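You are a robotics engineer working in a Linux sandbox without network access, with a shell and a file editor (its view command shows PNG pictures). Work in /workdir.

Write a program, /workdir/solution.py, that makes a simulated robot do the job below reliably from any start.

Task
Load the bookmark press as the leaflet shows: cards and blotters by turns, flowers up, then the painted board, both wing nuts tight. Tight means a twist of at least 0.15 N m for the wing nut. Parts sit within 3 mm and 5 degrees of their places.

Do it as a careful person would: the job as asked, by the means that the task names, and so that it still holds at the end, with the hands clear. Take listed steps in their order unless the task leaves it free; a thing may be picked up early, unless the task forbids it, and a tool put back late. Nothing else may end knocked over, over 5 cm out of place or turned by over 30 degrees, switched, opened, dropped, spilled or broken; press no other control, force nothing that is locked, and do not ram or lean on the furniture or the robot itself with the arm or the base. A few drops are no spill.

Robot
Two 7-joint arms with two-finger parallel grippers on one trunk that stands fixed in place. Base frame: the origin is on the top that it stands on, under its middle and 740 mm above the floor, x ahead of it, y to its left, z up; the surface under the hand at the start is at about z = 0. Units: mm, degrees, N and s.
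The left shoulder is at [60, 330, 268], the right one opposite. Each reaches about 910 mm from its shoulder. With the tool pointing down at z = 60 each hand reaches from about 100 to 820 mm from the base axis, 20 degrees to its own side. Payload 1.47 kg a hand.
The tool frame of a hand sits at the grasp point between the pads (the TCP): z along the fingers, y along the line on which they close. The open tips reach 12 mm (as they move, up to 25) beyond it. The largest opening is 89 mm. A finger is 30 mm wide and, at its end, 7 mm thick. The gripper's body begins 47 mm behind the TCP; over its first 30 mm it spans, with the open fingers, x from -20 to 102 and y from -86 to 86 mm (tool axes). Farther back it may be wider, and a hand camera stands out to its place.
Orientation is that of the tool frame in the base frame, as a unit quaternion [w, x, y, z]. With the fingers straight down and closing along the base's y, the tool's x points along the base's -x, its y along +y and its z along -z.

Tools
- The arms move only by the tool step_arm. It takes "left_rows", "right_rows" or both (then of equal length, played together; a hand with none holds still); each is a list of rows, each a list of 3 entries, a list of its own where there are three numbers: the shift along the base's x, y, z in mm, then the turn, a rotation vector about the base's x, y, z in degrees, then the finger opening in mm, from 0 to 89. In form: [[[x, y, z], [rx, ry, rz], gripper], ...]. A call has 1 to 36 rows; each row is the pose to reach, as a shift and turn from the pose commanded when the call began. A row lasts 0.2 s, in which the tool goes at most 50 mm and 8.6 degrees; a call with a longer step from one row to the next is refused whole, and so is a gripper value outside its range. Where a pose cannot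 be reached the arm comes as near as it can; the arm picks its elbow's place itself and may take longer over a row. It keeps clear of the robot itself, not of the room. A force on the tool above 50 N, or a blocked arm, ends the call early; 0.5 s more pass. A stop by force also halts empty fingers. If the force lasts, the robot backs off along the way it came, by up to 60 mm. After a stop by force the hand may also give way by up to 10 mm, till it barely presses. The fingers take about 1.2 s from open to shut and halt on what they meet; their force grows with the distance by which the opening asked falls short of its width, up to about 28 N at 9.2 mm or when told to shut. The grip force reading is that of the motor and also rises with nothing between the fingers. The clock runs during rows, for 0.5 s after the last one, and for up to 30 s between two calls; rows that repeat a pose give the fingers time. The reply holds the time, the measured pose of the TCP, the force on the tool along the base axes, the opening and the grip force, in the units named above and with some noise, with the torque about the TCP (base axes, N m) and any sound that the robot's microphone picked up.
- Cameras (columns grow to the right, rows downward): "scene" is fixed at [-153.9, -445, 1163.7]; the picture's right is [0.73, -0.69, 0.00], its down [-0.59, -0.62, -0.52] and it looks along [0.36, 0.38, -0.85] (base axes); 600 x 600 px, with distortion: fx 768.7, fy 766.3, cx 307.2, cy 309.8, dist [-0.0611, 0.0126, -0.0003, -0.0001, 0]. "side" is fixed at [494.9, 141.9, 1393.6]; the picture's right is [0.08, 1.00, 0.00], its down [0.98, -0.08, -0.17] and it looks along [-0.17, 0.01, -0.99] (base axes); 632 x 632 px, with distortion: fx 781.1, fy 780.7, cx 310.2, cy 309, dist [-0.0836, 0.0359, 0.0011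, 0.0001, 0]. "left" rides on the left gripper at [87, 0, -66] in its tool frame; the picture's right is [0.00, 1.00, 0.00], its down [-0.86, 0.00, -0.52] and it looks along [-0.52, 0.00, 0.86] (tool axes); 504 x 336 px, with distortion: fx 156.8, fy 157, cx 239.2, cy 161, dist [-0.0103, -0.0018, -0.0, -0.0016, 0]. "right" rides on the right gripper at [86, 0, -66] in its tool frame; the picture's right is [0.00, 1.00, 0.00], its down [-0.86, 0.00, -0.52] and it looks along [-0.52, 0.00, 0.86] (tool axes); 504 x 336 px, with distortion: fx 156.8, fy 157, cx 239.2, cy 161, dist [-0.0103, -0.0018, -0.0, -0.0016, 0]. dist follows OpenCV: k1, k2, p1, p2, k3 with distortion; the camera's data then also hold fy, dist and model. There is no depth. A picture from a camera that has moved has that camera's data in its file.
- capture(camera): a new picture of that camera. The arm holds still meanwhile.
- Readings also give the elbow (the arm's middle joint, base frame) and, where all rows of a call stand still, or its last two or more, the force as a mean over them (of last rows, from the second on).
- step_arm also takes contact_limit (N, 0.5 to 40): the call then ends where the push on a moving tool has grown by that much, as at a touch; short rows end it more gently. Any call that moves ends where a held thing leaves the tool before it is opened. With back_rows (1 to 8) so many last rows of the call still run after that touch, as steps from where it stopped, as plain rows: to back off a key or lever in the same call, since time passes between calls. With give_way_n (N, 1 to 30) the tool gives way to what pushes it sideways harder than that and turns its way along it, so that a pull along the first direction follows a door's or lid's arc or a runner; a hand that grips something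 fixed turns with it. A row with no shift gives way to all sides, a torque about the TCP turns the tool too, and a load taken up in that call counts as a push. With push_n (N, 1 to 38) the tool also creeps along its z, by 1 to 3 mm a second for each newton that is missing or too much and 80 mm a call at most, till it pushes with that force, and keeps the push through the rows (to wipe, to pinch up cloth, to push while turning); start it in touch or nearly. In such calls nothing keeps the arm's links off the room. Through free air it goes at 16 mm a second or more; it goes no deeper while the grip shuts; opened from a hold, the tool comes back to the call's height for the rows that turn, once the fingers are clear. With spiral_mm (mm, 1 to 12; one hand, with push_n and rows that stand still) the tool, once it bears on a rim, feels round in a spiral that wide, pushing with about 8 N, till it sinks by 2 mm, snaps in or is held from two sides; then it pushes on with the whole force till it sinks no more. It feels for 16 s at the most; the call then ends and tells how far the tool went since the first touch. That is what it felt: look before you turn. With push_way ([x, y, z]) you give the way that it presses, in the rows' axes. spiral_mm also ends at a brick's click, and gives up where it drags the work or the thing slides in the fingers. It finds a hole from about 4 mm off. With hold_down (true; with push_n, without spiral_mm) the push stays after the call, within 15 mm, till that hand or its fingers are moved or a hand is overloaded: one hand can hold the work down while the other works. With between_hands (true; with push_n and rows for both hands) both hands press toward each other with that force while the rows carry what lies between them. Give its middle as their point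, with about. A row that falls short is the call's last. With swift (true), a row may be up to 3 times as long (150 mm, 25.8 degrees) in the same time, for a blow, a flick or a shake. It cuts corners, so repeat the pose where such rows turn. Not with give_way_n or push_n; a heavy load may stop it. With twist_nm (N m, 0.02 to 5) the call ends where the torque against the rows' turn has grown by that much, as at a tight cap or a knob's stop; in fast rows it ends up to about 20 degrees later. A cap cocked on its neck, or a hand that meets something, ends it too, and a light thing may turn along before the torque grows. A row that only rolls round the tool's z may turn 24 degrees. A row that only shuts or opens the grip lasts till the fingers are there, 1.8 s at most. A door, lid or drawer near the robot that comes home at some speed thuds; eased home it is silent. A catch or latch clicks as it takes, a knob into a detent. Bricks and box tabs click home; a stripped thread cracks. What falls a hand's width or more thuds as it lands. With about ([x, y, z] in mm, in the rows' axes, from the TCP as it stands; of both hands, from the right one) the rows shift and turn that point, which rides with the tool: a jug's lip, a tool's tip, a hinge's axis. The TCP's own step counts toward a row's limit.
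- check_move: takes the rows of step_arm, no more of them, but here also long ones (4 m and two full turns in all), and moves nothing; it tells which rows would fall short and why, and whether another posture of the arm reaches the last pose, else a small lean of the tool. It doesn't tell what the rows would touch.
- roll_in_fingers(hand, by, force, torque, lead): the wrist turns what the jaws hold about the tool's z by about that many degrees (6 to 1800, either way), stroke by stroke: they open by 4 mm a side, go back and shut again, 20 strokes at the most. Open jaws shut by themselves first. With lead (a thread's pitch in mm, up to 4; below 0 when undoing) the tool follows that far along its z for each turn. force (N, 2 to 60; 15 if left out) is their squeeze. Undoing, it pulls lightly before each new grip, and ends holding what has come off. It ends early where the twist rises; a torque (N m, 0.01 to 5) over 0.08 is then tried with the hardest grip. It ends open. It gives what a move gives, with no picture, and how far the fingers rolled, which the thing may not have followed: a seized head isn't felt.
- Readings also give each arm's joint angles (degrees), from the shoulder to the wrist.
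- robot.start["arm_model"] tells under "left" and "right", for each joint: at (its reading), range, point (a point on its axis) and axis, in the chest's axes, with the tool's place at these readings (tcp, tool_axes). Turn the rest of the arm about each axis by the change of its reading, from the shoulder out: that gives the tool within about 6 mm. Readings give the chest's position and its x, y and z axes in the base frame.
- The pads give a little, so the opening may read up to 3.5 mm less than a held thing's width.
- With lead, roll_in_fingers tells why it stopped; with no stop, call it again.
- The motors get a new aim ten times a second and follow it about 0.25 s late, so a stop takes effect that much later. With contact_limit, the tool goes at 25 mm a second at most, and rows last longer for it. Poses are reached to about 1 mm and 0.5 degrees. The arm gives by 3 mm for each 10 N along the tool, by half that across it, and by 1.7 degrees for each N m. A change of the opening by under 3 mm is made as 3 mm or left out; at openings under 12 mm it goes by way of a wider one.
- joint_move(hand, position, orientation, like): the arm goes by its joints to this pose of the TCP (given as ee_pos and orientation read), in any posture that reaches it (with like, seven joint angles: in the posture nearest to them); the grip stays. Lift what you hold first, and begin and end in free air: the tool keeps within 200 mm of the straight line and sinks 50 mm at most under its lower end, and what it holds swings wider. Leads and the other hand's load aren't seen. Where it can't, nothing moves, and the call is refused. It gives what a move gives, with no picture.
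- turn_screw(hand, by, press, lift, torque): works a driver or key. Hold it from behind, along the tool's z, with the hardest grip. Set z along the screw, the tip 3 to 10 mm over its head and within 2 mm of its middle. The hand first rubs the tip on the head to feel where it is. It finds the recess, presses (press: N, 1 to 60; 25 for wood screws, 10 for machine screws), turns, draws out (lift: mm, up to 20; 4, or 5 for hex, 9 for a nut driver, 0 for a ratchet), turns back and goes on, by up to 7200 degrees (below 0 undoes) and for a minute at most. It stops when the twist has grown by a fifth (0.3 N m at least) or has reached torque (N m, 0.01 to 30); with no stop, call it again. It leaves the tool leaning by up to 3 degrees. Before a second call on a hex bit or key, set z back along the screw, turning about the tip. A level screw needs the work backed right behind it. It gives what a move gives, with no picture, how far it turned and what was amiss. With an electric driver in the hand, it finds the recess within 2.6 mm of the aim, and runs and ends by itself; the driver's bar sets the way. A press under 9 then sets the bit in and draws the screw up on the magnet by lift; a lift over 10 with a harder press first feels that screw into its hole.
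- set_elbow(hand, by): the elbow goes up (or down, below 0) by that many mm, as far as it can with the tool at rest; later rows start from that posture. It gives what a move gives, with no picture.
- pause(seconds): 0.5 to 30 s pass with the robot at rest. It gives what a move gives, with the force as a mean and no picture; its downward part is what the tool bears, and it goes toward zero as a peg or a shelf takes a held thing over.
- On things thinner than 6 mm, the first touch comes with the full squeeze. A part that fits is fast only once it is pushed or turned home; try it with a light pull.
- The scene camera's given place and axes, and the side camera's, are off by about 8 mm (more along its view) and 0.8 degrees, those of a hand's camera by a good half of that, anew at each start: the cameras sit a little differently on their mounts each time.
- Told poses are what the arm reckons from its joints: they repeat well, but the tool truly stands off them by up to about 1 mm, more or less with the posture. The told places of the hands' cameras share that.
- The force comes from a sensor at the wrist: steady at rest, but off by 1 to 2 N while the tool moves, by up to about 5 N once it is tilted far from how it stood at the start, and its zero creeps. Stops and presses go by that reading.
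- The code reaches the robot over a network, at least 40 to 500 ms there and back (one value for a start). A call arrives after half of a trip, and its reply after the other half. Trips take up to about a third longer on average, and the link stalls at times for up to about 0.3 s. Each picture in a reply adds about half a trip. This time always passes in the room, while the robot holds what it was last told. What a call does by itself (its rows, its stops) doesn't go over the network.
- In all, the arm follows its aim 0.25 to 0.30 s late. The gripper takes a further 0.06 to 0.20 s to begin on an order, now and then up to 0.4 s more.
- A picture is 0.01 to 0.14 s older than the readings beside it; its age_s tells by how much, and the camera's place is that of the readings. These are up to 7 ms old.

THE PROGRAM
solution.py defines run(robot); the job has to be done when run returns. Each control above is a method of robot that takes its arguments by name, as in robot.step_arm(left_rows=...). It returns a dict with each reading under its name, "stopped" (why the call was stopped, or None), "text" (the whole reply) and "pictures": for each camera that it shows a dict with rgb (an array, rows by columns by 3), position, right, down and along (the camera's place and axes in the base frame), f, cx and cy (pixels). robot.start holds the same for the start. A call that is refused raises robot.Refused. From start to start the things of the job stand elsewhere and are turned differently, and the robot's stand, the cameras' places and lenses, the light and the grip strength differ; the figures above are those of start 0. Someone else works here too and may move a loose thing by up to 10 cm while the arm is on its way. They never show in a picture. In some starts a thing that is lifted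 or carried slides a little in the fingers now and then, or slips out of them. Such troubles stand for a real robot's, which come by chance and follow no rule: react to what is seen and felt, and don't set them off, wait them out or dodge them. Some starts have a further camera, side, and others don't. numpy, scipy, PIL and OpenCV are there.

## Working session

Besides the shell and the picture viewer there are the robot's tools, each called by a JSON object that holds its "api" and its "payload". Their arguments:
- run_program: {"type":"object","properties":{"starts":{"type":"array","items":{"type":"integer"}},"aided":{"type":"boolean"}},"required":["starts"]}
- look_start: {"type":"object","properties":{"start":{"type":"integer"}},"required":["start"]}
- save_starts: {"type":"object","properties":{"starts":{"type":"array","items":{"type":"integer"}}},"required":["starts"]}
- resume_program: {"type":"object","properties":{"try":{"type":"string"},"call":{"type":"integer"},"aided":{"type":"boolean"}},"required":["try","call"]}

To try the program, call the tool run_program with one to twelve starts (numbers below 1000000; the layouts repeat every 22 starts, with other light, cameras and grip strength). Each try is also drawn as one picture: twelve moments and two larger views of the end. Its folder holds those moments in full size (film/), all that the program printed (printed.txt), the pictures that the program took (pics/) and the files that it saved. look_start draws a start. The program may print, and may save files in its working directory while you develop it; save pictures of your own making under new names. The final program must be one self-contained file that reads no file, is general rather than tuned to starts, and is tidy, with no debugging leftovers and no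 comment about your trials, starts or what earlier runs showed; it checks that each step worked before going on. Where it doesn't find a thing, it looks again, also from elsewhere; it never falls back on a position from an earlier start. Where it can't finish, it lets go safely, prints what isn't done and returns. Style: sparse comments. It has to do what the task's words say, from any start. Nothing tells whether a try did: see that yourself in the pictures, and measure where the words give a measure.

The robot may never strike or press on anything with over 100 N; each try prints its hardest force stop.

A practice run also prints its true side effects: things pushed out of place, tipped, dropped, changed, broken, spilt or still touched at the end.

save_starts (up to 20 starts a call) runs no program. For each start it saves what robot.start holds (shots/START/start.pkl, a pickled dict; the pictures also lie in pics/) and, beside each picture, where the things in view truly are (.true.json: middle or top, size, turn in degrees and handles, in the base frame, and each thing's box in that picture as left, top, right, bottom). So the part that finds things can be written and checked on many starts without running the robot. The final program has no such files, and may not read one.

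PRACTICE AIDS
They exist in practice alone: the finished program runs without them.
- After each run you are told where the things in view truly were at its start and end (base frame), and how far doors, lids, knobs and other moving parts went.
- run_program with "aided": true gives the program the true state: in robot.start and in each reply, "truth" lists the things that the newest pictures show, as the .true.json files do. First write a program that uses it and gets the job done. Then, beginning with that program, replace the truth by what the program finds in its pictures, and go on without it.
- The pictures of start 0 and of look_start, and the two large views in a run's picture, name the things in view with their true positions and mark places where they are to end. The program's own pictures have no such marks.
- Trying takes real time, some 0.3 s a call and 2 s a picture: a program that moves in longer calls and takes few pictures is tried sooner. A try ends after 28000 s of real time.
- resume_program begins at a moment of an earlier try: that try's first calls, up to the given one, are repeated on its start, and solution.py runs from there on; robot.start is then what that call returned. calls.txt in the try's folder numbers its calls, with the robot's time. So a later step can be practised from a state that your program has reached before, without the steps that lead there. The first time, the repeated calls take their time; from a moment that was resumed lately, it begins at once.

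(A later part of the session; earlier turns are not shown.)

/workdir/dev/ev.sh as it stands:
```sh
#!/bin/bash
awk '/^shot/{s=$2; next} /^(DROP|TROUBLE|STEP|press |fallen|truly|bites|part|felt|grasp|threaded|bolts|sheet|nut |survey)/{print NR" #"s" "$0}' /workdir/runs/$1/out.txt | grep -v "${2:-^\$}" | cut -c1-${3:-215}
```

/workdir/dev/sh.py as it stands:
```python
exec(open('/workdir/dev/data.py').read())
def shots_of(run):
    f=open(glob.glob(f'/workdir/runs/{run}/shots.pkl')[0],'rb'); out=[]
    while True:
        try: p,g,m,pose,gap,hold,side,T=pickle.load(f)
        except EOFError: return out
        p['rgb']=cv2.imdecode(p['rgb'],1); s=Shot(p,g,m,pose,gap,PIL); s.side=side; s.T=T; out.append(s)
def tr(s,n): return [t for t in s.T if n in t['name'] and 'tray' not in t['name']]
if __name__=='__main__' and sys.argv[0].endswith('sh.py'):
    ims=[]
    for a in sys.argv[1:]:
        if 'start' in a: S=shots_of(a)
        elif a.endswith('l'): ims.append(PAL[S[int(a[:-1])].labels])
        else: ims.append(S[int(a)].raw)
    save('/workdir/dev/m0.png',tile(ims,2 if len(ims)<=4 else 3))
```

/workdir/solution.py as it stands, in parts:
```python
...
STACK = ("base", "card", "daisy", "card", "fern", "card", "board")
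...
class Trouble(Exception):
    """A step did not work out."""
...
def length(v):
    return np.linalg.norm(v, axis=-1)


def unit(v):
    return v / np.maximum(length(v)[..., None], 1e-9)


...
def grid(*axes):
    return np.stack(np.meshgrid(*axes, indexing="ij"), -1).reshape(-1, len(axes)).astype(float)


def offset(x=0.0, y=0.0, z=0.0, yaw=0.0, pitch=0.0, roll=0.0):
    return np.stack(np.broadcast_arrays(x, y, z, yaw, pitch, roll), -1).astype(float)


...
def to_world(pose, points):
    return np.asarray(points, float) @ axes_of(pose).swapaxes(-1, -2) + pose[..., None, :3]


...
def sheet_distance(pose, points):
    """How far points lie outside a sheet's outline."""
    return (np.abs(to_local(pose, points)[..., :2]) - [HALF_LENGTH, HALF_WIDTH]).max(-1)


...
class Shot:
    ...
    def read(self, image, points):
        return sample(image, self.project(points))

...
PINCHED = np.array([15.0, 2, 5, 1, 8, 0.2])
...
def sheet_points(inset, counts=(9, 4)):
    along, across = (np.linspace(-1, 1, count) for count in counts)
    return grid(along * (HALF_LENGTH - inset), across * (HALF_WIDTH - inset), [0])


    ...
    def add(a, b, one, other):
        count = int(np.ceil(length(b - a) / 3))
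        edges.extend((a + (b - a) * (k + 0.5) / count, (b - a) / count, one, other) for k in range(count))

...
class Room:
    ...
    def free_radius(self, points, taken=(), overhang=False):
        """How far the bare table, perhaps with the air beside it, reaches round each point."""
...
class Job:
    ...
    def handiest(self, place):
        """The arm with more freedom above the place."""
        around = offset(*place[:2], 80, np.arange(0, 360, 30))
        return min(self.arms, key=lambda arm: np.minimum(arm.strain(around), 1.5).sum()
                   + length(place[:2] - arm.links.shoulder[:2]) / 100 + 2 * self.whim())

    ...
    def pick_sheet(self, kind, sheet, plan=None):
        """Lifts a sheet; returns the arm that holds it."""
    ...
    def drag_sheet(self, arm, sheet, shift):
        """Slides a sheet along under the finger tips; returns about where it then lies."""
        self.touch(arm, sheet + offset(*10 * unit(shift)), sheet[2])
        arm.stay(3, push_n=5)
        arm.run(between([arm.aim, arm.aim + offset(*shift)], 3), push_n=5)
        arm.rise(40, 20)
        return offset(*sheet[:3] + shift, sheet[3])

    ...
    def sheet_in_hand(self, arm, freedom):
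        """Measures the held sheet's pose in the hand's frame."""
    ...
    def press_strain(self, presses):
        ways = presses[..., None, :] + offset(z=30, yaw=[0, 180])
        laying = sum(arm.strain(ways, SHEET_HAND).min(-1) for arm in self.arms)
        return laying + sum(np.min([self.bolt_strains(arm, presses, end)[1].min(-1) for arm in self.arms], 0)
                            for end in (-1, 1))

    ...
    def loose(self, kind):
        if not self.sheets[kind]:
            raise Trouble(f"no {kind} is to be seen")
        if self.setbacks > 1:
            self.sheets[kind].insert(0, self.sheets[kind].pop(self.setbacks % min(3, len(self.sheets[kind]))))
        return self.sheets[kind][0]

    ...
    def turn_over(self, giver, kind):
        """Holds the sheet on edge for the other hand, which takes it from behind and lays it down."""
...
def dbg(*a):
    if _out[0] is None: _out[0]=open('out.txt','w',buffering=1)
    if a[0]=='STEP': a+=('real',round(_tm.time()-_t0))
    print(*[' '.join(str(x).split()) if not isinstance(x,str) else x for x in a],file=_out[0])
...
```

```bash
cd /workdir && grep -n "^press\|^STEP\|^TROUBLE\|^tighten" runs/032_start115/out.txt | tail -22 | cut -c1-120; grep -n -B12 -m1 "^tighten" runs/032_start115/out.txt | cut -c1-200
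```

```text
1142:tighten 0.033045267489711934  
1146:tighten -0.016954732510288065  
1148:tighten 0.023045267489711935  
1150:tighten -0.05695473251028806  
1152:tighten 0.05304526748971194  
1154:tighten -0.036954732510288066  
1158:tighten -0.026954732510288064  
1160:tighten -0.05695473251028806  
1162:tighten -0.006954732510288066  
1164:tighten -0.026954732510288064  
1166:tighten 0.003045267489711934  
1170:tighten -0.036954732510288066  
1172:tighten -0.016954732510288065  
1174:tighten -0.016954732510288065  
1176:tighten -0.016954732510288065  
1178:tighten -0.026954732510288064  
1181:TROUBLE row 1 steps farther than a row can; nothing moved
1230:press left 6 [ 289.19 123.96 43. -216.65 0. 0. ]  
1239:press left 6 [ 288.51 124.21 43. -216.56 0. 0. ]  
1260:press left 6 [ 288.76 124.05 43. -216.66 0. 0. ]  
1272:tighten -0.029757658893461363  
1274:tighten 0.36024234110653863  
735-  r 875.7 [369.5 213.8 77.2 -30.02 -0.14 -0.08] 46.0 [-0.6, -0.8, -0.3] 0.01   
736-  r 876.5 [369.6 214.1 79.1 -30.02 -0.06 -0.22] 46.0 [-0.3, -0.5, -0.4] 0.01   
737-  r 878.3 [369.6 214. 78.9 -30.02 -0.06 -0.22] 2.9 [-0.3, -0.7, -0.3] 0.0   
738-  r 882.7 [369.7 214. 78.1 150.2 0.24 -0.42] 3.1 [-1.8, -3.4, 10.8] 0.06 {'push_n': 10, 'twist_nm': 0.08}  
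739-stroke 11 [ 0.16 0.23 -1.7 ]  
740-  r 884.1 [369.8 214.1 75.7 150.2 0.14 0.08] 46.0 [-0.2, 0.0, -0.1] 0.01   
741-  r 886.5 [370.3 213.9 75.2 -30.02 0.13 -0.39] 46.0 [-0.5, 0.1, -0.3] 0.01   
742-  r 887.2 [370.2 214. 78.7 -30.27 0.13 -0.39] 46.0 [-0.2, -0.4, -0.4] 0.01   
743-  r 889.2 [370.3 213.9 78.5 -30.27 0.13 -0.39] 2.9 [-0.2, -0.1, -0.3] -0.01   
744-  r 890.6 [370.1 213.7 78.3 -40.86 -0.13 0.29] 2.9 [-0.4, -0.7, 0.5] -0.02 {'push_n': 10, 'twist_nm': 0.08} stopped in row 4 (right hand): the torque grew by the amount asked 
745-stroke 12 [ 0.16 0.23 -1.7 ]  
746-  r 892.6 [367.4 211. 75.5 -48.52 0.16 1.19] 3.1 [-4.2, -10.9, 34.5] 0.13 {'push_n': 34}  
747:tighten 0.12013487856601204  
```

```bash
cd /workdir && cat > dev/shove.py <<'EOF'


_shoved = set()
def _shove(self, tag):
    if tag in _shoved: return
    _shoved.add(tag)
    press = self.room.press
    shifts = grid(np.arange(-90, 91, 10), np.arange(-90, 91, 10), [0])
    spots = press + offset(*shifts.T)
    rims = to_world(spots, sheet_points(-10))
    blocked = ((self.room.free_radius(rims) == 0) & (sheet_distance(press, rims) > 25)).mean(1)
    ok = (self.press_strain(spots) > 50) & (blocked < 0.03)
    dbg('SHOVE', ok.sum())
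    if ok.any():
        s = shifts[ok][length(shifts[ok]).argmin()]
        s = s + 8 * unit(s)
        dbg('SHOVE', press, s)
        self.drag_sheet(self.handiest(press), press, s)
        raise Trouble('shoved')
_load0 = Job.load_layer; _flipped = set()
def _load1(self, number):
    if number == 3: _shove(self, 3)
    kind = STACK[number]
    if kind == "fern" and kind not in _flipped:
        arm = self.pick_sheet(kind, self.loose(kind))
        _flipped.add(kind); dbg('FLIP', kind)
        arm.held = self.sheet_in_hand(arm, PINCHED)
        self.turn_over(arm, kind)
    return _load0(self, number)
Job.load_layer = _load1
_fasten0 = Job.fasten
def _fasten1(self, end):
    if self.tight: _shove(self, 'nut')
    return _fasten0(self, end)
Job.fasten = _fasten1
EOF
cat dev/build.py; python dev/build.py final && python dev/lint.py; python dev/build.py dev/shove.py && tail -5 solution.py && python -c "import ast;ast.parse(open('solution.py').read())"
```

```text
import glob,sys,re
s=''.join(open(f).read() for f in sorted(glob.glob('/workdir/dev/src/*.py')))
if 'final' in sys.argv: s=''.join(l for l in s.splitlines(True) if not l.lstrip().startswith('dbg('))
else: s+=open('/workdir/dev/dbg.py').read()
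for f in sys.argv[1:]:
    if f.endswith('.py'): s+=open(f).read()
compile(s,'solution.py','exec'); open('/workdir/solution.py','w').write(s); print(s.count('\n'),'lines')
1907 lines
2010 lines
_fasten0 = Job.fasten
def _fasten1(self, end):
    if self.tight: _shove(self, 'nut')
    return _fasten0(self, end)
Job.fasten = _fasten1
```

{"api": "run_program", "payload": {"starts": [222,231,131,129,130,119], "aided": true}}

```text
start 222: the program ran to its end; ended at 2094 s after 1344 calls; force stops 0; side effects: none; picture: runs/036_start222/film.png
truly, at the start (base frame, mm): press base middle [324.0, 97.0, 25.0], turned 17.0 degrees; corrugated card middle [242.0, 450.0, 20.0], turned -100.0 degrees; daisy blotter middle [259.0, -184.0, 19.0], turned -77.0 degrees; corrugated card middle [327.0, 436.0, 20.0], turned -100.0 degrees; fern blotter middle [343.0, -167.0, 19.0], turned -76.0 degrees; corrugated card middle [412.0, 422.0, 20.0], turned -100.0 degrees; painted board middle [348.0, -111.0, 26.0], turned -165.0 degrees; wing nut middle [199.0, -84.0, 11.0], turned -169.0 degrees; wing nut middle [170.0, -273.0, 9.0], turned -15.0 degrees; bookmark press leaflet middle [623.0, 36.0, 133.0], turned -87.0 degrees; blotter tray middle [319.0, -172.0, 9.0], turned -77.0 degrees
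truly, at the end (base frame, mm): press base middle [302.0, 104.0, 25.0], turned 16.0 degrees; corrugated card middle [301.0, 104.0, 29.0], turned -164.0 degrees; daisy blotter middle [301.0, 104.0, 19.0], turned 16.0 degrees; corrugated card middle [301.0, 104.0, 22.0], turned -164.0 degrees; fern blotter middle [301.0, 104.0, 26.0], turned -164.0 degrees; corrugated card middle [301.0, 104.0, 16.0], turned -164.0 degrees; painted board middle [301.0, 103.0, 37.0], turned -164.0 degrees; wing nut middle [223.0, 81.0, 52.0], turned -76.0 degrees; wing nut middle [381.0, 126.0, 52.0], turned -162.0 degrees; card tray middle [327.0, 436.0, 9.0], turned -100.0 degrees
Looking again: shoved.
Looking again: the fern lay face down.
Looking again: the fern lay face down.
Looking again: shoved.
Looking again: the right hand did not arrive (stopped in row 10 (right hand): the held thing left the tool; the commanded pose is now the measured one).
Looking again: the left hand did not arrive (stopped in row 6 (left hand): the held thing left the tool; the commanded pose is now the measured one).
The press is loaded and both wing nuts are tight.

start 231: the program ran to its end; ended at 2956 s after 1888 calls; force stops 0; side effects: none; picture: runs/036_start231/film.png
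truly, at the start (base frame, mm): press base middle [242.0, 171.0, 25.0], turned -86.0 degrees; corrugated card middle [256.0, 456.0, 20.0], turned -83.0 degrees; daisy blotter middle [250.0, -118.0, 19.0], turned -96.0 degrees; corrugated card middle [341.0, 467.0, 20.0], turned -83.0 degrees; fern blotter middle [335.0, -127.0, 20.0], turned -96.0 degrees; corrugated card middle [427.0, 477.0, 20.0], turned -83.0 degrees; painted board middle [388.0, -162.0, 25.0], turned -113.0 degrees; wing nut middle [147.0, -81.0, 8.0], turned 119.0 degrees; wing nut middle [201.0, -346.0, 5.0], turned 147.0 degrees; blotter tray middle [311.0, -125.0, 9.0], turned -96.0 degrees; bookmark press leaflet middle [630.0, 249.0, 133.0], turned -91.0 degrees
truly, at the end (base frame, mm): press base middle [243.0, 159.0, 25.0], turned -89.0 degrees; corrugated card middle [243.0, 159.0, 29.0], turned -89.0 degrees; daisy blotter middle [243.0, 159.0, 19.0], turned -89.0 degrees; corrugated card middle [243.0, 159.0, 22.0], turned -89.0 degrees; fern blotter middle [243.0, 159.0, 26.0], turned 91.0 degrees; corrugated card middle [243.0, 159.0, 16.0], turned -89.0 degrees; painted board middle [243.0, 158.0, 37.0], turned -89.0 degrees; wing nut middle [242.0, 241.0, 52.0], turned 67.0 degrees; wing nut middle [245.0, 77.0, 52.0], turned 152.0 degrees; card tray middle [340.0, 465.0, 9.0], turned -82.0 degrees
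Looking again: the left hand did not arrive (stopped in row 7 (left hand): the held thing left the tool; the commanded pose is now the measured one).
Looking again: shoved.
Looking again: the fern lay face down.
Looking again: the left hand did not arrive (stopped in row 15 (left hand): the held thing left the tool; the commanded pose is now the measured one).
Looking again: the left hand did not arrive (stopped in row 5 (left hand): the held thing left the tool; the commanded pose is now the measured one).
Looking again: the left hand did not arrive (stopped in row 6 (left hand): the held thing left the tool; the commanded pose is now the measured one).
Looking again: the right hand did not arrive (stopped in row 8 (right hand): the held thing left the tool; the commanded pose is now the measured one).
Looking again: the fern lay face down.
Looking again: the right hand did not arrive (stopped in row 11 (right hand): the held thing left the tool; the commanded pose is now the measured one).
Looking again: the right hand did not arrive (stopped in row 5 (right hand): the held thing left the tool; the commanded pose is now the measured one).
Looking again: the right hand did not arrive (stopped in row 16 (right hand): the held thing left the tool; the commanded pose is now the measured one).
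Looking again: shoved.
The press is loaded and both wing nuts are tight.

start 131: the program ran to its end; ended at 2460 s after 1406 calls; force stops 0; side effects: none; picture: runs/036_start131/film.png
truly, at the start (base frame, mm): press base middle [374.0, 243.0, 25.0], turned -144.0 degrees; corrugated card middle [225.0, 478.0, 20.0], turned -91.0 degrees; daisy blotter middle [293.0, -130.0, 19.0], turned -90.0 degrees; corrugated card middle [311.0, 477.0, 20.0], turned -91.0 degrees; fern blotter middle [379.0, -130.0, 22.0], turned -89.0 degrees; corrugated card middle [397.0, 475.0, 20.0], turned -91.0 degrees; painted board middle [441.0, -43.0, 23.0], turned 64.0 degrees; wing nut middle [360.0, 100.0, 5.0], turned 47.0 degrees; wing nut middle [108.0, -147.0, 5.0], turned 71.0 degrees; blotter tray middle [355.0, -130.0, 9.0], turned -90.0 degrees; bookmark press leaflet middle [627.0, 172.0, 133.0], turned -90.0 degrees; card tray middle [311.0, 477.0, 9.0], turned -91.0 degrees
truly, at the end (base frame, mm): press base middle [330.0, 226.0, 25.0], turned -142.0 degrees; corrugated card middle [330.0, 227.0, 29.0], turned -142.0 degrees; daisy blotter middle [330.0, 226.0, 19.0], turned -142.0 degrees; corrugated card middle [330.0, 226.0, 22.0], turned -142.0 degrees; fern blotter middle [330.0, 226.0, 26.0], turned 38.0 degrees; corrugated card middle [330.0, 226.0, 16.0], turned -142.0 degrees; painted board middle [329.0, 225.0, 37.0], turned -142.0 degrees; wing nut middle [265.0, 175.0, 52.0], turned 154.0 degrees; wing nut middle [394.0, 276.0, 52.0], turned -130.0 degrees; card tray middle [311.0, 477.0, 9.0], turned -91.0 degrees
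Looking again: shoved.
Looking again: the fern lay face down.
Looking again: the fern lay face down.
Looking again: the fern is not where it was.
Looking again: the fern is not where it was.
Looking again: the fern is not where it was.
Looking again: shoved.
The press is loaded and both wing nuts are tight.

start 129: the program ran to its end; ended at 1772 s after 1168 calls; force stops 0; side effects: none; picture: runs/036_start129/film.png
truly, at the start (base frame, mm): press base middle [373.0, 144.0, 25.0], turned 126.0 degrees; corrugated card middle [204.0, 472.0, 20.0], turned -90.0 degrees; daisy blotter middle [233.0, -141.0, 19.0], turned -91.0 degrees; corrugated card middle [290.0, 473.0, 20.0], turned -90.0 degrees; fern blotter middle [318.0, -147.0, 25.0], turned -91.0 degrees; corrugated card middle [376.0, 473.0, 20.0], turned -90.0 degrees; painted board middle [339.0, -211.0, 25.0], turned -140.0 degrees; wing nut middle [179.0, 61.0, 5.0], turned -167.0 degrees; wing nut middle [35.0, -111.0, 5.0], turned 131.0 degrees; bookmark press leaflet middle [581.0, 161.0, 133.0], turned -91.0 degrees; blotter tray middle [295.0, -146.0, 9.0], turned -92.0 degrees
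truly, at the end (base frame, mm): press base middle [353.0, 159.0, 25.0], turned 125.0 degrees; corrugated card middle [354.0, 160.0, 29.0], turned 125.0 degrees; daisy blotter middle [353.0, 160.0, 19.0], turned -55.0 degrees; corrugated card middle [353.0, 160.0, 22.0], turned -55.0 degrees; fern blotter middle [353.0, 160.0, 26.0], turned -55.0 degrees; corrugated card middle [353.0, 160.0, 16.0], turned 125.0 degrees; painted board middle [353.0, 160.0, 37.0], turned -56.0 degrees; wing nut middle [306.0, 227.0, 52.0], turned -79.0 degrees; wing nut middle [400.0, 92.0, 52.0], turned 67.0 degrees; card tray middle [290.0, 473.0, 9.0], turned -90.0 degrees
Looking again: shoved.
Looking again: the fern lay face down.
Looking again: the left hand did not arrive (stopped in row 11 (left hand): the held thing left the tool; the commanded pose is now the measured one).
Looking again: the fern lay face down.
Looking again: shoved.
The press is loaded and both wing nuts are tight.

start 130: the program ran to its end; ended at 1734 s after 1112 calls; force stops 0; side effects: none; picture: runs/036_start130/film.png
truly, at the start (base frame, mm): press base middle [289.0, 62.0, 25.0], turned 15.0 degrees; corrugated card middle [223.0, 298.0, 20.0], turned -87.0 degrees; daisy blotter middle [293.0, -230.0, 19.0], turned -90.0 degrees; corrugated card middle [309.0, 302.0, 20.0], turned -87.0 degrees; fern blotter middle [379.0, -230.0, 19.0], turned -90.0 degrees; corrugated card middle [395.0, 306.0, 20.0], turned -87.0 degrees; painted board middle [427.0, -243.0, 26.0], turned 77.0 degrees; wing nut middle [36.0, -84.0, 5.0], turned -103.0 degrees; wing nut middle [123.0, -255.0, 5.0], turned 8.0 degrees; bookmark press leaflet middle [627.0, 62.0, 133.0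], turned -91.0 degrees; blotter tray middle [355.0, -230.0, 9.0], turned -90.0 degrees
truly, at the end (base frame, mm): press base middle [254.0, 60.0, 25.0], turned 14.0 degrees; corrugated card middle [255.0, 60.0, 16.0], turned 14.0 degrees; daisy blotter middle [255.0, 60.0, 19.0], turned 14.0 degrees; corrugated card middle [255.0, 60.0, 29.0], turned -166.0 degrees; fern blotter middle [255.0, 60.0, 26.0], turned 14.0 degrees; corrugated card middle [255.0, 60.0, 22.0], turned -166.0 degrees; painted board middle [255.0, 60.0, 37.0], turned -166.0 degrees; wing nut middle [334.0, 80.0, 52.0], turned 97.0 degrees; wing nut middle [175.0, 40.0, 52.0], turned -83.0 degrees; blotter tray middle [355.0, -230.0, 9.0], turned -90.0 degrees; card tray middle [309.0, 302.0, 9.0], turned -87.0 degrees
Looking again: shoved.
Looking again: the fern lay face down.
Looking again: the fern lay face down.
Looking again: shoved.
The press is loaded and both wing nuts are tight.

start 119: the program ran to its end; ended at 2124 s after 1441 calls; force stops 0; side effects: none; picture: runs/036_start119/film.png
truly, at the start (base frame, mm): press base middle [175.0, -132.0, 25.0], turned 6.0 degrees; corrugated card middle [201.0, 100.0, 20.0], turned -77.0 degrees; daisy blotter middle [293.0, -330.0, 19.0], turned -90.0 degrees; corrugated card middle [285.0, 119.0, 20.0], turned -77.0 degrees; fern blotter middle [379.0, -330.0, 19.0], turned -90.0 degrees; corrugated card middle [369.0, 138.0, 20.0], turned -77.0 degrees; painted board middle [435.0, -441.0, 20.0], turned -104.0 degrees; wing nut middle [153.0, -267.0, 5.0], turned 110.0 degrees; wing nut middle [178.0, -521.0, 5.0], turned 131.0 degrees; bookmark press leaflet middle [624.0, -50.0, 133.0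], turned -90.0 degrees; blotter tray middle [355.0, -330.0, 9.0], turned -90.0 degrees; card tray middle [285.0, 119.0, 9.0], turned -77.0 degrees
truly, at the end (base frame, mm): press base middle [138.0, -117.0, 25.0], turned 4.0 degrees; corrugated card middle [138.0, -117.0, 29.0], turned 3.0 degrees; daisy blotter middle [138.0, -118.0, 19.0], turned 4.0 degrees; corrugated card middle [138.0, -117.0, 22.0], turned -176.0 degrees; fern blotter middle [138.0, -118.0, 26.0], turned 4.0 degrees; corrugated card middle [138.0, -118.0, 16.0], turned -176.0 degrees; painted board middle [138.0, -117.0, 37.0], turned 3.0 degrees; wing nut middle [56.0, -122.0, 52.0], turned -46.0 degrees; wing nut middle [219.0, -112.0, 52.0], turned -46.0 degrees; blotter tray middle [355.0, -330.0, 9.0], turned -90.0 degrees
Looking again: shoved.
Looking again: the right hand did not arrive (stopped in row 6 (right hand): the held thing left the tool; the commanded pose is now the measured one).
Looking again: the right hand did not arrive (stopped in row 8 (right hand): the held thing left the tool; the commanded pose is now the measured one).
Looking again: the fern is askew in the fingers.
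Looking again: the left hand did not arrive (out of reach).
Looking again: shoved.
Looking again: the right hand did not arrive (stopped in row 5 (right hand): the held thing left the tool; the commanded pose is now the measured one).
The press is loaded and both wing nuts are tight.
```

```bash
cd /workdir; cp -r dev/src dev/src_036; for s in 222 231 131 129 130 119; do echo == $s; grep "^SHOVE\|^slide\|^tighten\|^pull" runs/036_start$s/out.txt | cut -c1-150; grep -c "^stroke" runs/036_start$s/out.txt;  grep -c "^threaded" runs/036_start$s/out.txt; done
```

```text
== 222
SHOVE 63
SHOVE [323.72 96.32 20.5 16.6 0. 0. ] [-28. 0. 0.]
pull 2.3 ('T', [226.0, 74.0, 63.0], 150.0, 2) ('T', [304.0, 97.0, 28.0], 17.0, 2)
tighten 0.08395639403056972 ('T', [226.0, 74.0, 52.0], -44.0, 0) ('T', [304.0, 98.0, 37.0], -163.0, 0)
tighten 0.13395639403056972 ('T', [227.0, 75.0, 52.0], -52.0, 0) ('T', [304.0, 98.0, 37.0], -163.0, 0)
tighten 0.1739563940305697 ('T', [227.0, 75.0, 52.0], -60.0, 0) ('T', [304.0, 98.0, 37.0], -163.0, 0)
tighten 0.19395639403056972 ('T', [227.0, 75.0, 52.0], -68.0, 0) ('T', [304.0, 98.0, 37.0], -163.0, 0)
tighten 0.2839563940305697 ('T', [227.0, 75.0, 52.0], -75.0, 0) ('T', [304.0, 98.0, 37.0], -163.0, 0)
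SHOVE 60
SHOVE [304.57 97.09 43. 16.02 0. 0. ] [-28. 0. 0.]
pull 2.5 ('T', [382.0, 121.0, 63.0], 60.0, 2) ('T', [304.0, 100.0, 28.0], 15.0, 2)
tighten 0.0946514664845204 ('T', [381.0, 120.0, 52.0], -148.0, 0) ('T', [301.0, 98.0, 37.0], -165.0, 0)
tighten 0.2246514664845204 ('T', [381.0, 119.0, 52.0], -156.0, 0) ('T', [301.0, 98.0, 37.0], -165.0, 0)
tighten 0.2846514664845204 ('T', [381.0, 119.0, 52.0], -164.0, 0) ('T', [301.0, 98.0, 37.0], -165.0, 0)
24
6
== 231
SHOVE 83
SHOVE [242.05 170.02 20.5 93.85 0. 0. ] [ 0. -28. 0.]
pull 2.5 ('T', [236.0, 229.0, 62.0], -60.0, 2) ('T', [242.0, 148.0, 28.0], -87.0, 2)
tighten 0.07633189761422246 ('T', [237.0, 228.0, 52.0], 107.0, 0) ('T', [243.0, 146.0, 37.0], -85.0, 0)
tighten 0.13633189761422246 ('T', [237.0, 229.0, 52.0], 100.0, 0) ('T', [243.0, 146.0, 37.0], -85.0, 0)
tighten 0.18633189761422247 ('T', [237.0, 229.0, 52.0], 92.0, 0) ('T', [242.0, 146.0, 37.0], -85.0, 0)
tighten 0.22633189761422245 ('T', [237.0, 229.0, 52.0], 84.0, 0) ('T', [242.0, 146.0, 37.0], -86.0, 0)
tighten 0.27633189761422244 ('T', [237.0, 229.0, 52.0], 76.0, 0) ('T', [242.0, 146.0, 37.0], -86.0, 0)
tighten 0.3163318976142225 ('T', [237.0, 229.0, 52.0], 68.0, 0) ('T', [242.0, 146.0, 37.0], -86.0, 0)
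SHOVE 82
SHOVE [242.77 146.13 43. 94.01 0. 0. ] [ 0. 28. 0.]
pull 1.8 ('T', [245.0, 77.0, 63.0], 30.0, 2) ('T', [242.0, 158.0, 28.0], -87.0, 2)
tighten 0.13568740462252632 ('T', [245.0, 77.0, 52.0], -176.0, 0) ('T', [241.0, 158.0, 37.0], -87.0, 0)
tighten 0.1856874046225263 ('T', [245.0, 76.0, 52.0], 176.0, 0) ('T', [241.0, 157.0, 37.0], -87.0, 0)
tighten 0.2356874046225263 ('T', [246.0, 76.0, 52.0], 169.0, 0) ('T', [241.0, 157.0, 37.0], -87.0, 0)
tighten 0.27568740462252633 ('T', [246.0, 76.0, 52.0], 161.0, 0) ('T', [242.0, 157.0, 37.0], -87.0, 0)
tighten 0.3256874046225263 ('T', [246.0, 76.0, 52.0], 153.0, 0) ('T', [242.0, 157.0, 37.0], -88.0, 0)
24
11
== 131
SHOVE 42
SHOVE [373.94 242.02 20.5 35.71 0. 0. ] [-27.16 -13.58 0. ]
pull 1.9 ('T', [419.0, 277.0, 61.0], 90.0, 1) ('T', [352.0, 230.0, 27.0], -145.0, 1)
tighten 0.09175255578700175 ('T', [419.0, 277.0, 52.0], -110.0, 0) ('T', [352.0, 229.0, 37.0], -144.0, 0)
tighten 0.20175255578700177 ('T', [420.0, 277.0, 52.0], -118.0, 0) ('T', [353.0, 229.0, 37.0], -144.0, 0)
tighten 0.22175255578700176 ('T', [420.0, 277.0, 52.0], -126.0, 0) ('T', [353.0, 229.0, 37.0], -144.0, 0)
tighten 0.26175255578700174 ('T', [421.0, 277.0, 52.0], -133.0, 0) ('T', [353.0, 229.0, 37.0], -145.0, 0)
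SHOVE 53
SHOVE [351.71 229.97 43. 35.25 0. 0. ] [-27.16 -13.58 0. ]
pull 3.1999999999999997 ('T', [264.0, 175.0, 62.0], 30.0, 1) ('T', [328.0, 226.0, 28.0], -141.0, 1)
tighten 0.14050327029435736 ('T', [265.0, 175.0, 52.0], -174.0, 0) ('T', [328.0, 227.0, 37.0], -140.0, 0)
tighten 0.19050327029435735 ('T', [265.0, 175.0, 52.0], 178.0, 0) ('T', [328.0, 227.0, 37.0], -140.0, 0)
tighten 0.2505032702943573 ('T', [266.0, 175.0, 52.0], 170.0, 0) ('T', [328.0, 227.0, 37.0], -140.0, 0)
tighten 0.24050327029435736 ('T', [266.0, 175.0, 52.0], 162.0, 0) ('T', [329.0, 226.0, 37.0], -141.0, 0)
tighten 0.33050327029435733 ('T', [266.0, 175.0, 52.0], 154.0, 0) ('T', [330.0, 226.0, 37.0], -141.0, 0)
24
7
== 129
SHOVE 44
SHOVE [372.54 144.95 20.5 126.5 0. 0. ] [-27.16 13.58 0. ]
pull 2.6999999999999997 ('T', [402.0, 90.0, 62.0], -60.0, 1) ('T', [356.0, 157.0, 28.0], 124.0, 1)
tighten 0.1149624699637401 ('T', [402.0, 90.0, 52.0], 99.0, 0) ('T', [354.0, 156.0, 37.0], -55.0, 0)
tighten 0.1649624699637401 ('T', [402.0, 90.0, 52.0], 91.0, 0) ('T', [354.0, 157.0, 37.0], -55.0, 0)
tighten 0.25496246996374006 ('T', [402.0, 90.0, 52.0], 84.0, 0) ('T', [354.0, 157.0, 37.0], -55.0, 0)
tighten 0.26496246996374007 ('T', [402.0, 90.0, 52.0], 76.0, 0) ('T', [354.0, 157.0, 37.0], -55.0, 0)
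tighten 0.3249624699637401 ('T', [402.0, 90.0, 52.0], 68.0, 0) ('T', [354.0, 158.0, 37.0], -55.0, 0)
SHOVE 52
SHOVE [353.6 156.02 43. 126.19 0. 0. ] [-27.16 13.58 0. ]
pull 2.8 ('T', [309.0, 226.0, 61.0], 150.0, 1) ('T', [355.0, 159.0, 27.0], 125.0, 1)
tighten 0.12224599960667597 ('T', [307.0, 226.0, 52.0], -55.0, 0) ('T', [355.0, 160.0, 37.0], -55.0, 0)
tighten 0.14224599960667594 ('T', [307.0, 227.0, 52.0], -63.0, 0) ('T', [355.0, 160.0, 37.0], -55.0, 0)
tighten 0.23224599960667597 ('T', [307.0, 227.0, 52.0], -71.0, 0) ('T', [355.0, 161.0, 37.0], -55.0, 0)
tighten 0.28224599960667596 ('T', [307.0, 227.0, 52.0], -79.0, 0) ('T', [355.0, 161.0, 37.0], -55.0, 0)
24
6
== 130
SHOVE 60
SHOVE [289.67 61.89 20.5 14.35 0. 0. ] [-28. 0. 0.]
pull 2.0 ('T', [191.0, 41.0, 61.0], 150.0, 1) ('T', [270.0, 61.0, 27.0], 14.0, 1)
tighten 0.13115700519907197 ('T', [192.0, 41.0, 52.0], -50.0, 0) ('T', [272.0, 63.0, 37.0], -164.0, 0)
tighten 0.16115700519907197 ('T', [192.0, 41.0, 52.0], -58.0, 0) ('T', [272.0, 63.0, 37.0], -164.0, 0)
tighten 0.21115700519907196 ('T', [192.0, 41.0, 52.0], -66.0, 0) ('T', [272.0, 63.0, 37.0], -164.0, 0)
tighten 0.24115700519907196 ('T', [192.0, 42.0, 52.0], -74.0, 0) ('T', [272.0, 63.0, 37.0], -165.0, 0)
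tighten 0.29115700519907195 ('T', [192.0, 42.0, 52.0], -82.0, 0) ('T', [272.0, 62.0, 37.0], -165.0, 0)
SHOVE 67
SHOVE [271.52 60.83 43. 14.02 0. 0. ] [-28. 0. 0.]
pull 2.5 ('T', [335.0, 79.0, 62.0], -30.0, 1) ('T', [255.0, 62.0, 28.0], 13.0, 1)
tighten 0.1057264665189464 ('T', [335.0, 79.0, 52.0], 121.0, 0) ('T', [256.0, 58.0, 37.0], -165.0, 0)
tighten 0.2057264665189464 ('T', [335.0, 80.0, 52.0], 113.0, 0) ('T', [256.0, 58.0, 37.0], -165.0, 0)
tighten 0.2557264665189464 ('T', [334.0, 80.0, 52.0], 105.0, 0) ('T', [256.0, 58.0, 37.0], -165.0, 0)
tighten 0.2957264665189464 ('T', [334.0, 80.0, 52.0], 97.0, 0) ('T', [256.0, 59.0, 37.0], -166.0, 0)
24
8
== 119
SHOVE 72
SHOVE [ 155.59 -111.19 20.5 -174.38 0. 0. ] [-28. 0. 0.]
pull 3.0 ('T', [53.0, -119.0, 61.0], -180.0, 1) ('T', [134.0, -112.0, 28.0], 5.0, 1)
tighten 0.06081781420703333 ('T', [53.0, -119.0, 52.0], -14.0, 0) ('T', [135.0, -113.0, 37.0], 4.0, 0)
tighten 0.17081781420703332 ('T', [54.0, -119.0, 52.0], -22.0, 0) ('T', [135.0, -113.0, 37.0], 4.0, 0)
tighten 0.19081781420703334 ('T', [54.0, -119.0, 52.0], -30.0, 0) ('T', [136.0, -113.0, 37.0], 4.0, 0)
tighten 0.25081781420703336 ('T', [54.0, -119.0, 52.0], -38.0, 0) ('T', [136.0, -113.0, 37.0], 4.0, 0)
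tighten 0.28081781420703333 ('T', [54.0, -119.0, 52.0], -45.0, 0) ('T', [136.0, -114.0, 37.0], 4.0, 0)
SHOVE 64
SHOVE [ 135.22 -109.84 43. -174.15 0. 0. ] [ 0. -28. 0.]
pull 2.8000000000000003 ('T', [219.0, -111.0, 62.0], -180.0, 1) ('T', [137.0, -116.0, 28.0], 4.0, 1)
tighten 0.12032754297653363 ('T', [218.0, -111.0, 52.0], -22.0, 0) ('T', [137.0, -119.0, 37.0], 5.0, 0)
tighten 0.1803275429765336 ('T', [218.0, -112.0, 52.0], -29.0, 0) ('T', [137.0, -119.0, 37.0], 5.0, 0)
tighten 0.2403275429765336 ('T', [219.0, -112.0, 52.0], -37.0, 0) ('T', [137.0, -119.0, 37.0], 4.0, 0)
tighten 0.2903275429765336 ('T', [219.0, -112.0, 52.0], -45.0, 0) ('T', [137.0, -119.0, 37.0], 4.0, 0)
24
6
```

```bash
cd /workdir && bash dev/ev.sh 036_start131 'bolts\|press \|felt\|fallen' 200 | sed -n '/layer 4/,/layer 5/p'; bash dev/ev.sh 036_start119 'bolts\|press \|felt' 200 | sed -n '/layer 4/,/layer 5/p'
```

```text
421 #67 STEP layer 4 (fern) real 415
433 #69 sheet [ 378.63 -130.5 21.05 91.42 -0.28 0.92] ('T', [379.0, -130.0, 19.0], -89.0, 0)
436 #69 grasp [ 4. 0.22 13.8 180. 0. 0.92] [0. 0.02 0.16 0.43 0.54 0.49 0.3 0.07 0.09 0. 0.01 0.01 0.22 0.32 0.33 0.3 0.07 0.21]
463 #71 TROUBLE the fern lay face down
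480 #74 truly ('T', [561.0, 560.0, 9.0], 90.0, 180) ('T', [351.0, 230.0, 25.0], -145.0, 0)
545 #85 survey {'fern': [[548.0, 552.0, 88.0], [561.0, 600.0, 90.0]], 'card': [[224.0, 476.0, 88.0]], 'board': [[496.0, -340.0, 4.0]]}
569 #90 sheet [560.84 558.95 2.03 89.65 0.26 -0.14] ('T', [561.0, 560.0, 9.0], 90.0, 180)
572 #90 grasp [ 4. 0. 20.27 180. -0. 0. ] [0. 0. 0. 0. 0. 0. 0. 0. 0. 0. 0. 0. 0. 0. 0. 0. 0. 0.]
601 #93 TROUBLE the fern lay face down
619 #96 truly ('T', [142.0, 119.0, 1.0], -15.0, 0) ('T', [351.0, 230.0, 25.0], -145.0, 0)
686 #107 survey {'fern': [[152.0, 112.0, 164.0], [103.0, 130.0, 165.0]], 'card': [[224.0, 476.0, 88.0]], 'board': [[492.0, -340.0, 4.0]]}
713 #112 TROUBLE the fern is not where it was
733 #115 truly ('T', [142.0, 119.0, 1.0], -15.0, 0) ('T', [351.0, 230.0, 25.0], -145.0, 0)
799 #126 survey {'fern': [[148.0, 116.0, 164.0], [103.0, 130.0, 165.0]], 'card': [[224.0, 476.0, 88.0]], 'board': [[488.0, -340.0, 4.0]]}
825 #131 sheet [141.01 119.38 1.98 165. -0.22 -0.06] ('T', [142.0, 119.0, 1.0], -15.0, 0)
828 #131 grasp [-4. 0. 20.32 -0. -0. 0. ] [0. 0. 0. 0. 0. 0. 0. 0. 0. 0. 0. 0. 0. 0. 0. 0. 0. 0.]
846 #134 TROUBLE the fern is not where it was
866 #137 truly ('T', [142.0, 119.0, 1.0], -15.0, 0) ('T', [351.0, 230.0, 25.0], -145.0, 0)
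932 #148 survey {'fern': [[152.0, 116.0, 164.0], [103.0, 130.0, 165.0]], 'card': [[224.0, 476.0, 88.0]], 'board': [[492.0, -340.0, 4.0]]}
957 #153 sheet [140.93 119.7 3.28 164.82 0.11 0.97] ('T', [142.0, 119.0, 1.0], -15.0, 0)
960 #153 grasp [-34. 0. 19.02 -0. -0. 0. ] [0. 0. 0. 0. 0. 0. 0. 0. 0. 0. 0. 0. 0. 0. 0. 0. 0. 0.]
978 #156 TROUBLE the fern is not where it was
1004 #159 truly ('T', [142.0, 119.0, 1.0], -15.0, 0) ('T', [351.0, 230.0, 25.0], -145.0, 0)
1077 #170 survey {'fern': [[148.0, 116.0, 164.0], [103.0, 130.0, 165.0]], 'card': [[224.0, 476.0, 88.0]], 'board': [[492.0, -340.0, 4.0]]}
1105 #175 sheet [141.23 119.68 1.52 164.93 -0.56 -0.15] ('T', [142.0, 119.0, 1.0], -15.0, 0)
1108 #175 grasp [-34. 0. 20.78 -0. -0. 0. ] [0. 0. 0. 0. 0. 0. 0. 0. 0. 0. 0. 0. 0. 0. 0. 0. 0. 0.]
1119 #178 sheet [140.98 119.61 2.51 164.87 -0.16 -0.38] ('T', [142.0, 119.0, 1.0], -15.0, 0)
1122 #178 grasp [-34. 0. 19.79 -0. -0. 0. ] [0. 0. 0. 0. 0. 0. 0. 0. 0. 0. 0. 0. 0. 0. 0. 0. 0. 0.]
1141 #183 threaded [0. 0.] 7 False [-0.27 0.2 -6.6 0.03 -0.24 -0.04] ('T', [352.0, 230.0, 45.0], 35.0, 0) ('T', [351.0, 230.0, 25.0], -145.0, 0)
1152 #183 STEP layer 5 (card) real 1101
449 #75 STEP layer 4 (fern) real 397
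460 #77 sheet [ 376.71 -331.41 20.7 91.43 -0.09 -1.41] ('T', [377.0, -331.0, 19.0], -88.0, 0)
463 #77 grasp [-4. -0.34 13.8 -0. -0. 1.41] [0. 0. 0.01 0.24 0.33 0.34 0.34 0.04 0.21 0. 0.02 0.15 0.38 0.51 0.49 0.33 0.09 0.14]
473 #79 TROUBLE the right hand did not arrive (stopped in row 6 (right hand): the held thing left the tool; the commanded pose is now the measured one)
494 #82 fallen fern [187.71 -60.36 23.11 -52.99 26.93 0.2 ] -0.77
495 #82 truly ('T', [368.0, -320.0, 19.0], -63.0, 0) ('T', [134.0, -110.0, 25.0], 6.0, 0)
562 #93 survey {'fern': [[368.0, -320.0, 116.0], [363.0, -322.0, 124.0]], 'card': [[200.0, 100.0, 104.0]], 'board': [[564.0, -480.0, 60.0]]}
585 #98 sheet [ 368.03 -320.26 20.21 116.63 -0.18 -1.13] ('T', [368.0, -320.0, 19.0], -63.0, 0)
588 #98 grasp [-14. -0.27 13.8 0. 0. 1.13] [0.05 0.01 0.02 0.13 0.16 0.2 0.22 0.2 0.18 0.15 0.25 0.27 0.26 0.28 0.24 0.23 0.17 0.26]
599 #101 TROUBLE the right hand did not arrive (stopped in row 8 (right hand): the held thing left the tool; the commanded pose is now the measured one)
620 #104 fallen fern [188.41 -51.98 22.81 -52.25 25.93 -3.05] -0.77
621 #104 truly ('T', [353.0, -236.0, 16.0], -37.0, 4) ('T', [134.0, -110.0, 25.0], 6.0, 0)
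688 #115 survey {'fern': [[356.0, -236.0, 144.0], [359.0, -192.0, 160.0]], 'card': [[200.0, 100.0, 104.0]], 'board': [[560.0, -480.0, 64.0]]}
711 #120 sheet [ 353.68 -236.51 17.74 143.21 2.59 3.72] ('T', [353.0, -236.0, 16.0], -37.0, 4)
714 #120 grasp [-64. 0.89 13.77 -0. -0. -3.72] [0.26 0.3 0.27 0.22 0.12 0.03 0. 0. 0. 0.24 0.17 0.12 0.04 0. 0. 0. 0. 0. ]
731 #125 TROUBLE the fern is askew in the fingers
761 #128 fallen fern [189.25 -76.36 31.92 -10.76 24.2 -1.76] -0.54
762 #128 truly ('T', [353.0, -236.0, 16.0], 143.0, 4) ('T', [134.0, -110.0, 25.0], 6.0, 0)
828 #139 survey {'fern': [[352.0, -232.0, 144.0], [303.0, -197.0, -37.0]], 'card': [[200.0, 100.0, 104.0]], 'board': [[560.0, -480.0, 60.0]]}
853 #144 sheet [ 353.45 -235.9 17.28 143.31 2.4 4.48] ('T', [353.0, -236.0, 16.0], 143.0, 4)
858 #144 grasp [ 54. 1.08 13.76 180. 0. 4.48] [0.24 0.28 0.25 0.21 0.11 0.02 0. 0. 0. 0.21 0.18 0.12 0.03 0. 0. 0. 0. 0. ]
876 #149 threaded [0. 0.] 7 False [-0.12 -0.43 -6.33 -0.21 0.43 -0.07] ('T', [134.0, -110.0, 45.0], 5.0, 3) ('T', [134.0, -110.0, 25.0], 6.0, 0)
887 #149 STEP layer 5 (card) real 753
```

```bash
cd /workdir && sed -n '695,713p;815,846p' runs/036_start131/out.txt | grep "^fit\|^shot\|^TROU" | cut -c1-120; python dev/sh.py 036_start131 111 111l 132 132l 036_start119 124 125; sed -n 714,735p runs/036_start119/out.txt | cut -c1-160
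```

```text
shot 109
fit card 2 [350.89 229.6 23.94 35.23 -0.16 -0.07] 0.91 0.99 1.0
shot 110
shot 111
shot 112
fit fern 2 [141.29 119.72 2.01 164.95 -0.09 0.23] 0.94 0.93 0.12
fit fern 2 [196.22 104.99 1.8 164.99 -0.43 0.6 ] 0.0 0.68 0.45
TROUBLE the fern is not where it was
shot 129
shot 130
shot 131
fit fern 2 [141.01 119.38 1.98 165. -0.22 -0.06] 0.85 0.77 0.82
shot 132
fit fern 1 [141.26 119.2 2.1 164.95 -0.03 0. ] 1.0 1.0 0.05
shot 133
shot 134
fit fern 2 [141.19 119.5 2.03 164.95 -0. -0.38] 1.0 0.99 0.15
fit fern 2 [201. 103.34 2.22 165.05 -0.82 -0.86] 0.0 0.77 0.56
fit fern 2 [200.93 103.36 2.22 165.05 -0.83 -0.82] 0.0 0.77 0.55
fit fern 2 [141.19 119.49 2.08 164.95 0.01 -0.38] 1.0 0.99 0.15
fit fern 2 [141.18 119.49 2.11 164.95 0.03 -0.37] 1.0 0.99 0.15
fit fern 2 [141.19 119.49 2.04 164.95 -0.01 -0.41] 1.0 0.99 0.15
fit fern 2 [141.17 119.55 2.1 164.94 0.06 0.25] 1.0 0.99 0.15
fit fern 2 [141.2 119.43 2.05 164.96 -0.03 -1.06] 1.0 0.99 0.15
TROUBLE the fern is not where it was
grasp [-64. 0.89 13.77 -0. -0. -3.72] [0.26 0.3 0.27 0.22 0.12 0.03 0. 0. 0. 0.24 0.17 0.12 0.04 0. 0. 0. 0. 0. ]
shot 121
fit fern 1 [ 353.68 -236.63 17.71 143.26 2.59 3.71] 0.88 1.0 0.37
  r 779.6 [ 403.7 -274.2 34.2 143.17 2.57 0.11] 66.1 [0.7, -1.3, 0.4] 0.01 {'contact_limit': 4}  
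  r 781.3 [ 404.5 -274.2 34.5 143.17 2.54 0. ] 56.0 [0.6, -1.2, 0.3] 0.01   
  r 782.5 [ 404.5 -274.1 59.3 143.17 2.54 0. ] 56.0 [0.4, -0.9, 0.3] 0.0   
shot 122
held [ 63.33 1.22 -13.9 0.05 -0.68 0.05] 0.92
shot 123
flowers 0.10167899
  r 785.2 [ 197. -102.7 83.6 -174.27 0.82 -0.3 ] 56.0 [0.8, -1.5, 0.4] 0.0   
  elbow [ 55.2 -26.6 4.9 168.9 2.8 36.9 51.6] 0.21830540877476778
shot 124
held [ 63.3 0.63 -14.23 -0.2 -0.73 0.06] 0.98
  r 786.3 [ 197.8 -102.9 77.8 -174.39 0.82 -0.3 ] 56.0 [0.7, -1.2, 0.2] 0.01   
  r 789.1 [ 197.4 -102.7 61.8 -174.39 0.81 -0.19] 56.0 [0.6, -1.0, 0.4] 0.01 {'contact_limit': 3}  
shot 125
TROUBLE the fern is askew in the fingers
  r 790.9 [ 197.5 -102.6 62. -174.39 0.82 -0.3 ] 56.0 [0.6, -1.0, 0.6] 0.01   
  r 796.0 [ 303.8 -197. 55.4 -36.55 -2.06 -3.67] 56.0 [0.4, -1.1, 0.3] -0.01   
  elbow [ 67.6 -18.5 -42. 164. -27.5 35.7 -92.6] 6.49228831010646
  r 798.8 [ 303.4 -196.7 29.9 -36.8 -2.1 -3.77] 56.0 [0.1, -0.8, 1.9] -0.03 {'contact_limit': 3} stopped in row 10 (right hand): touch 
```

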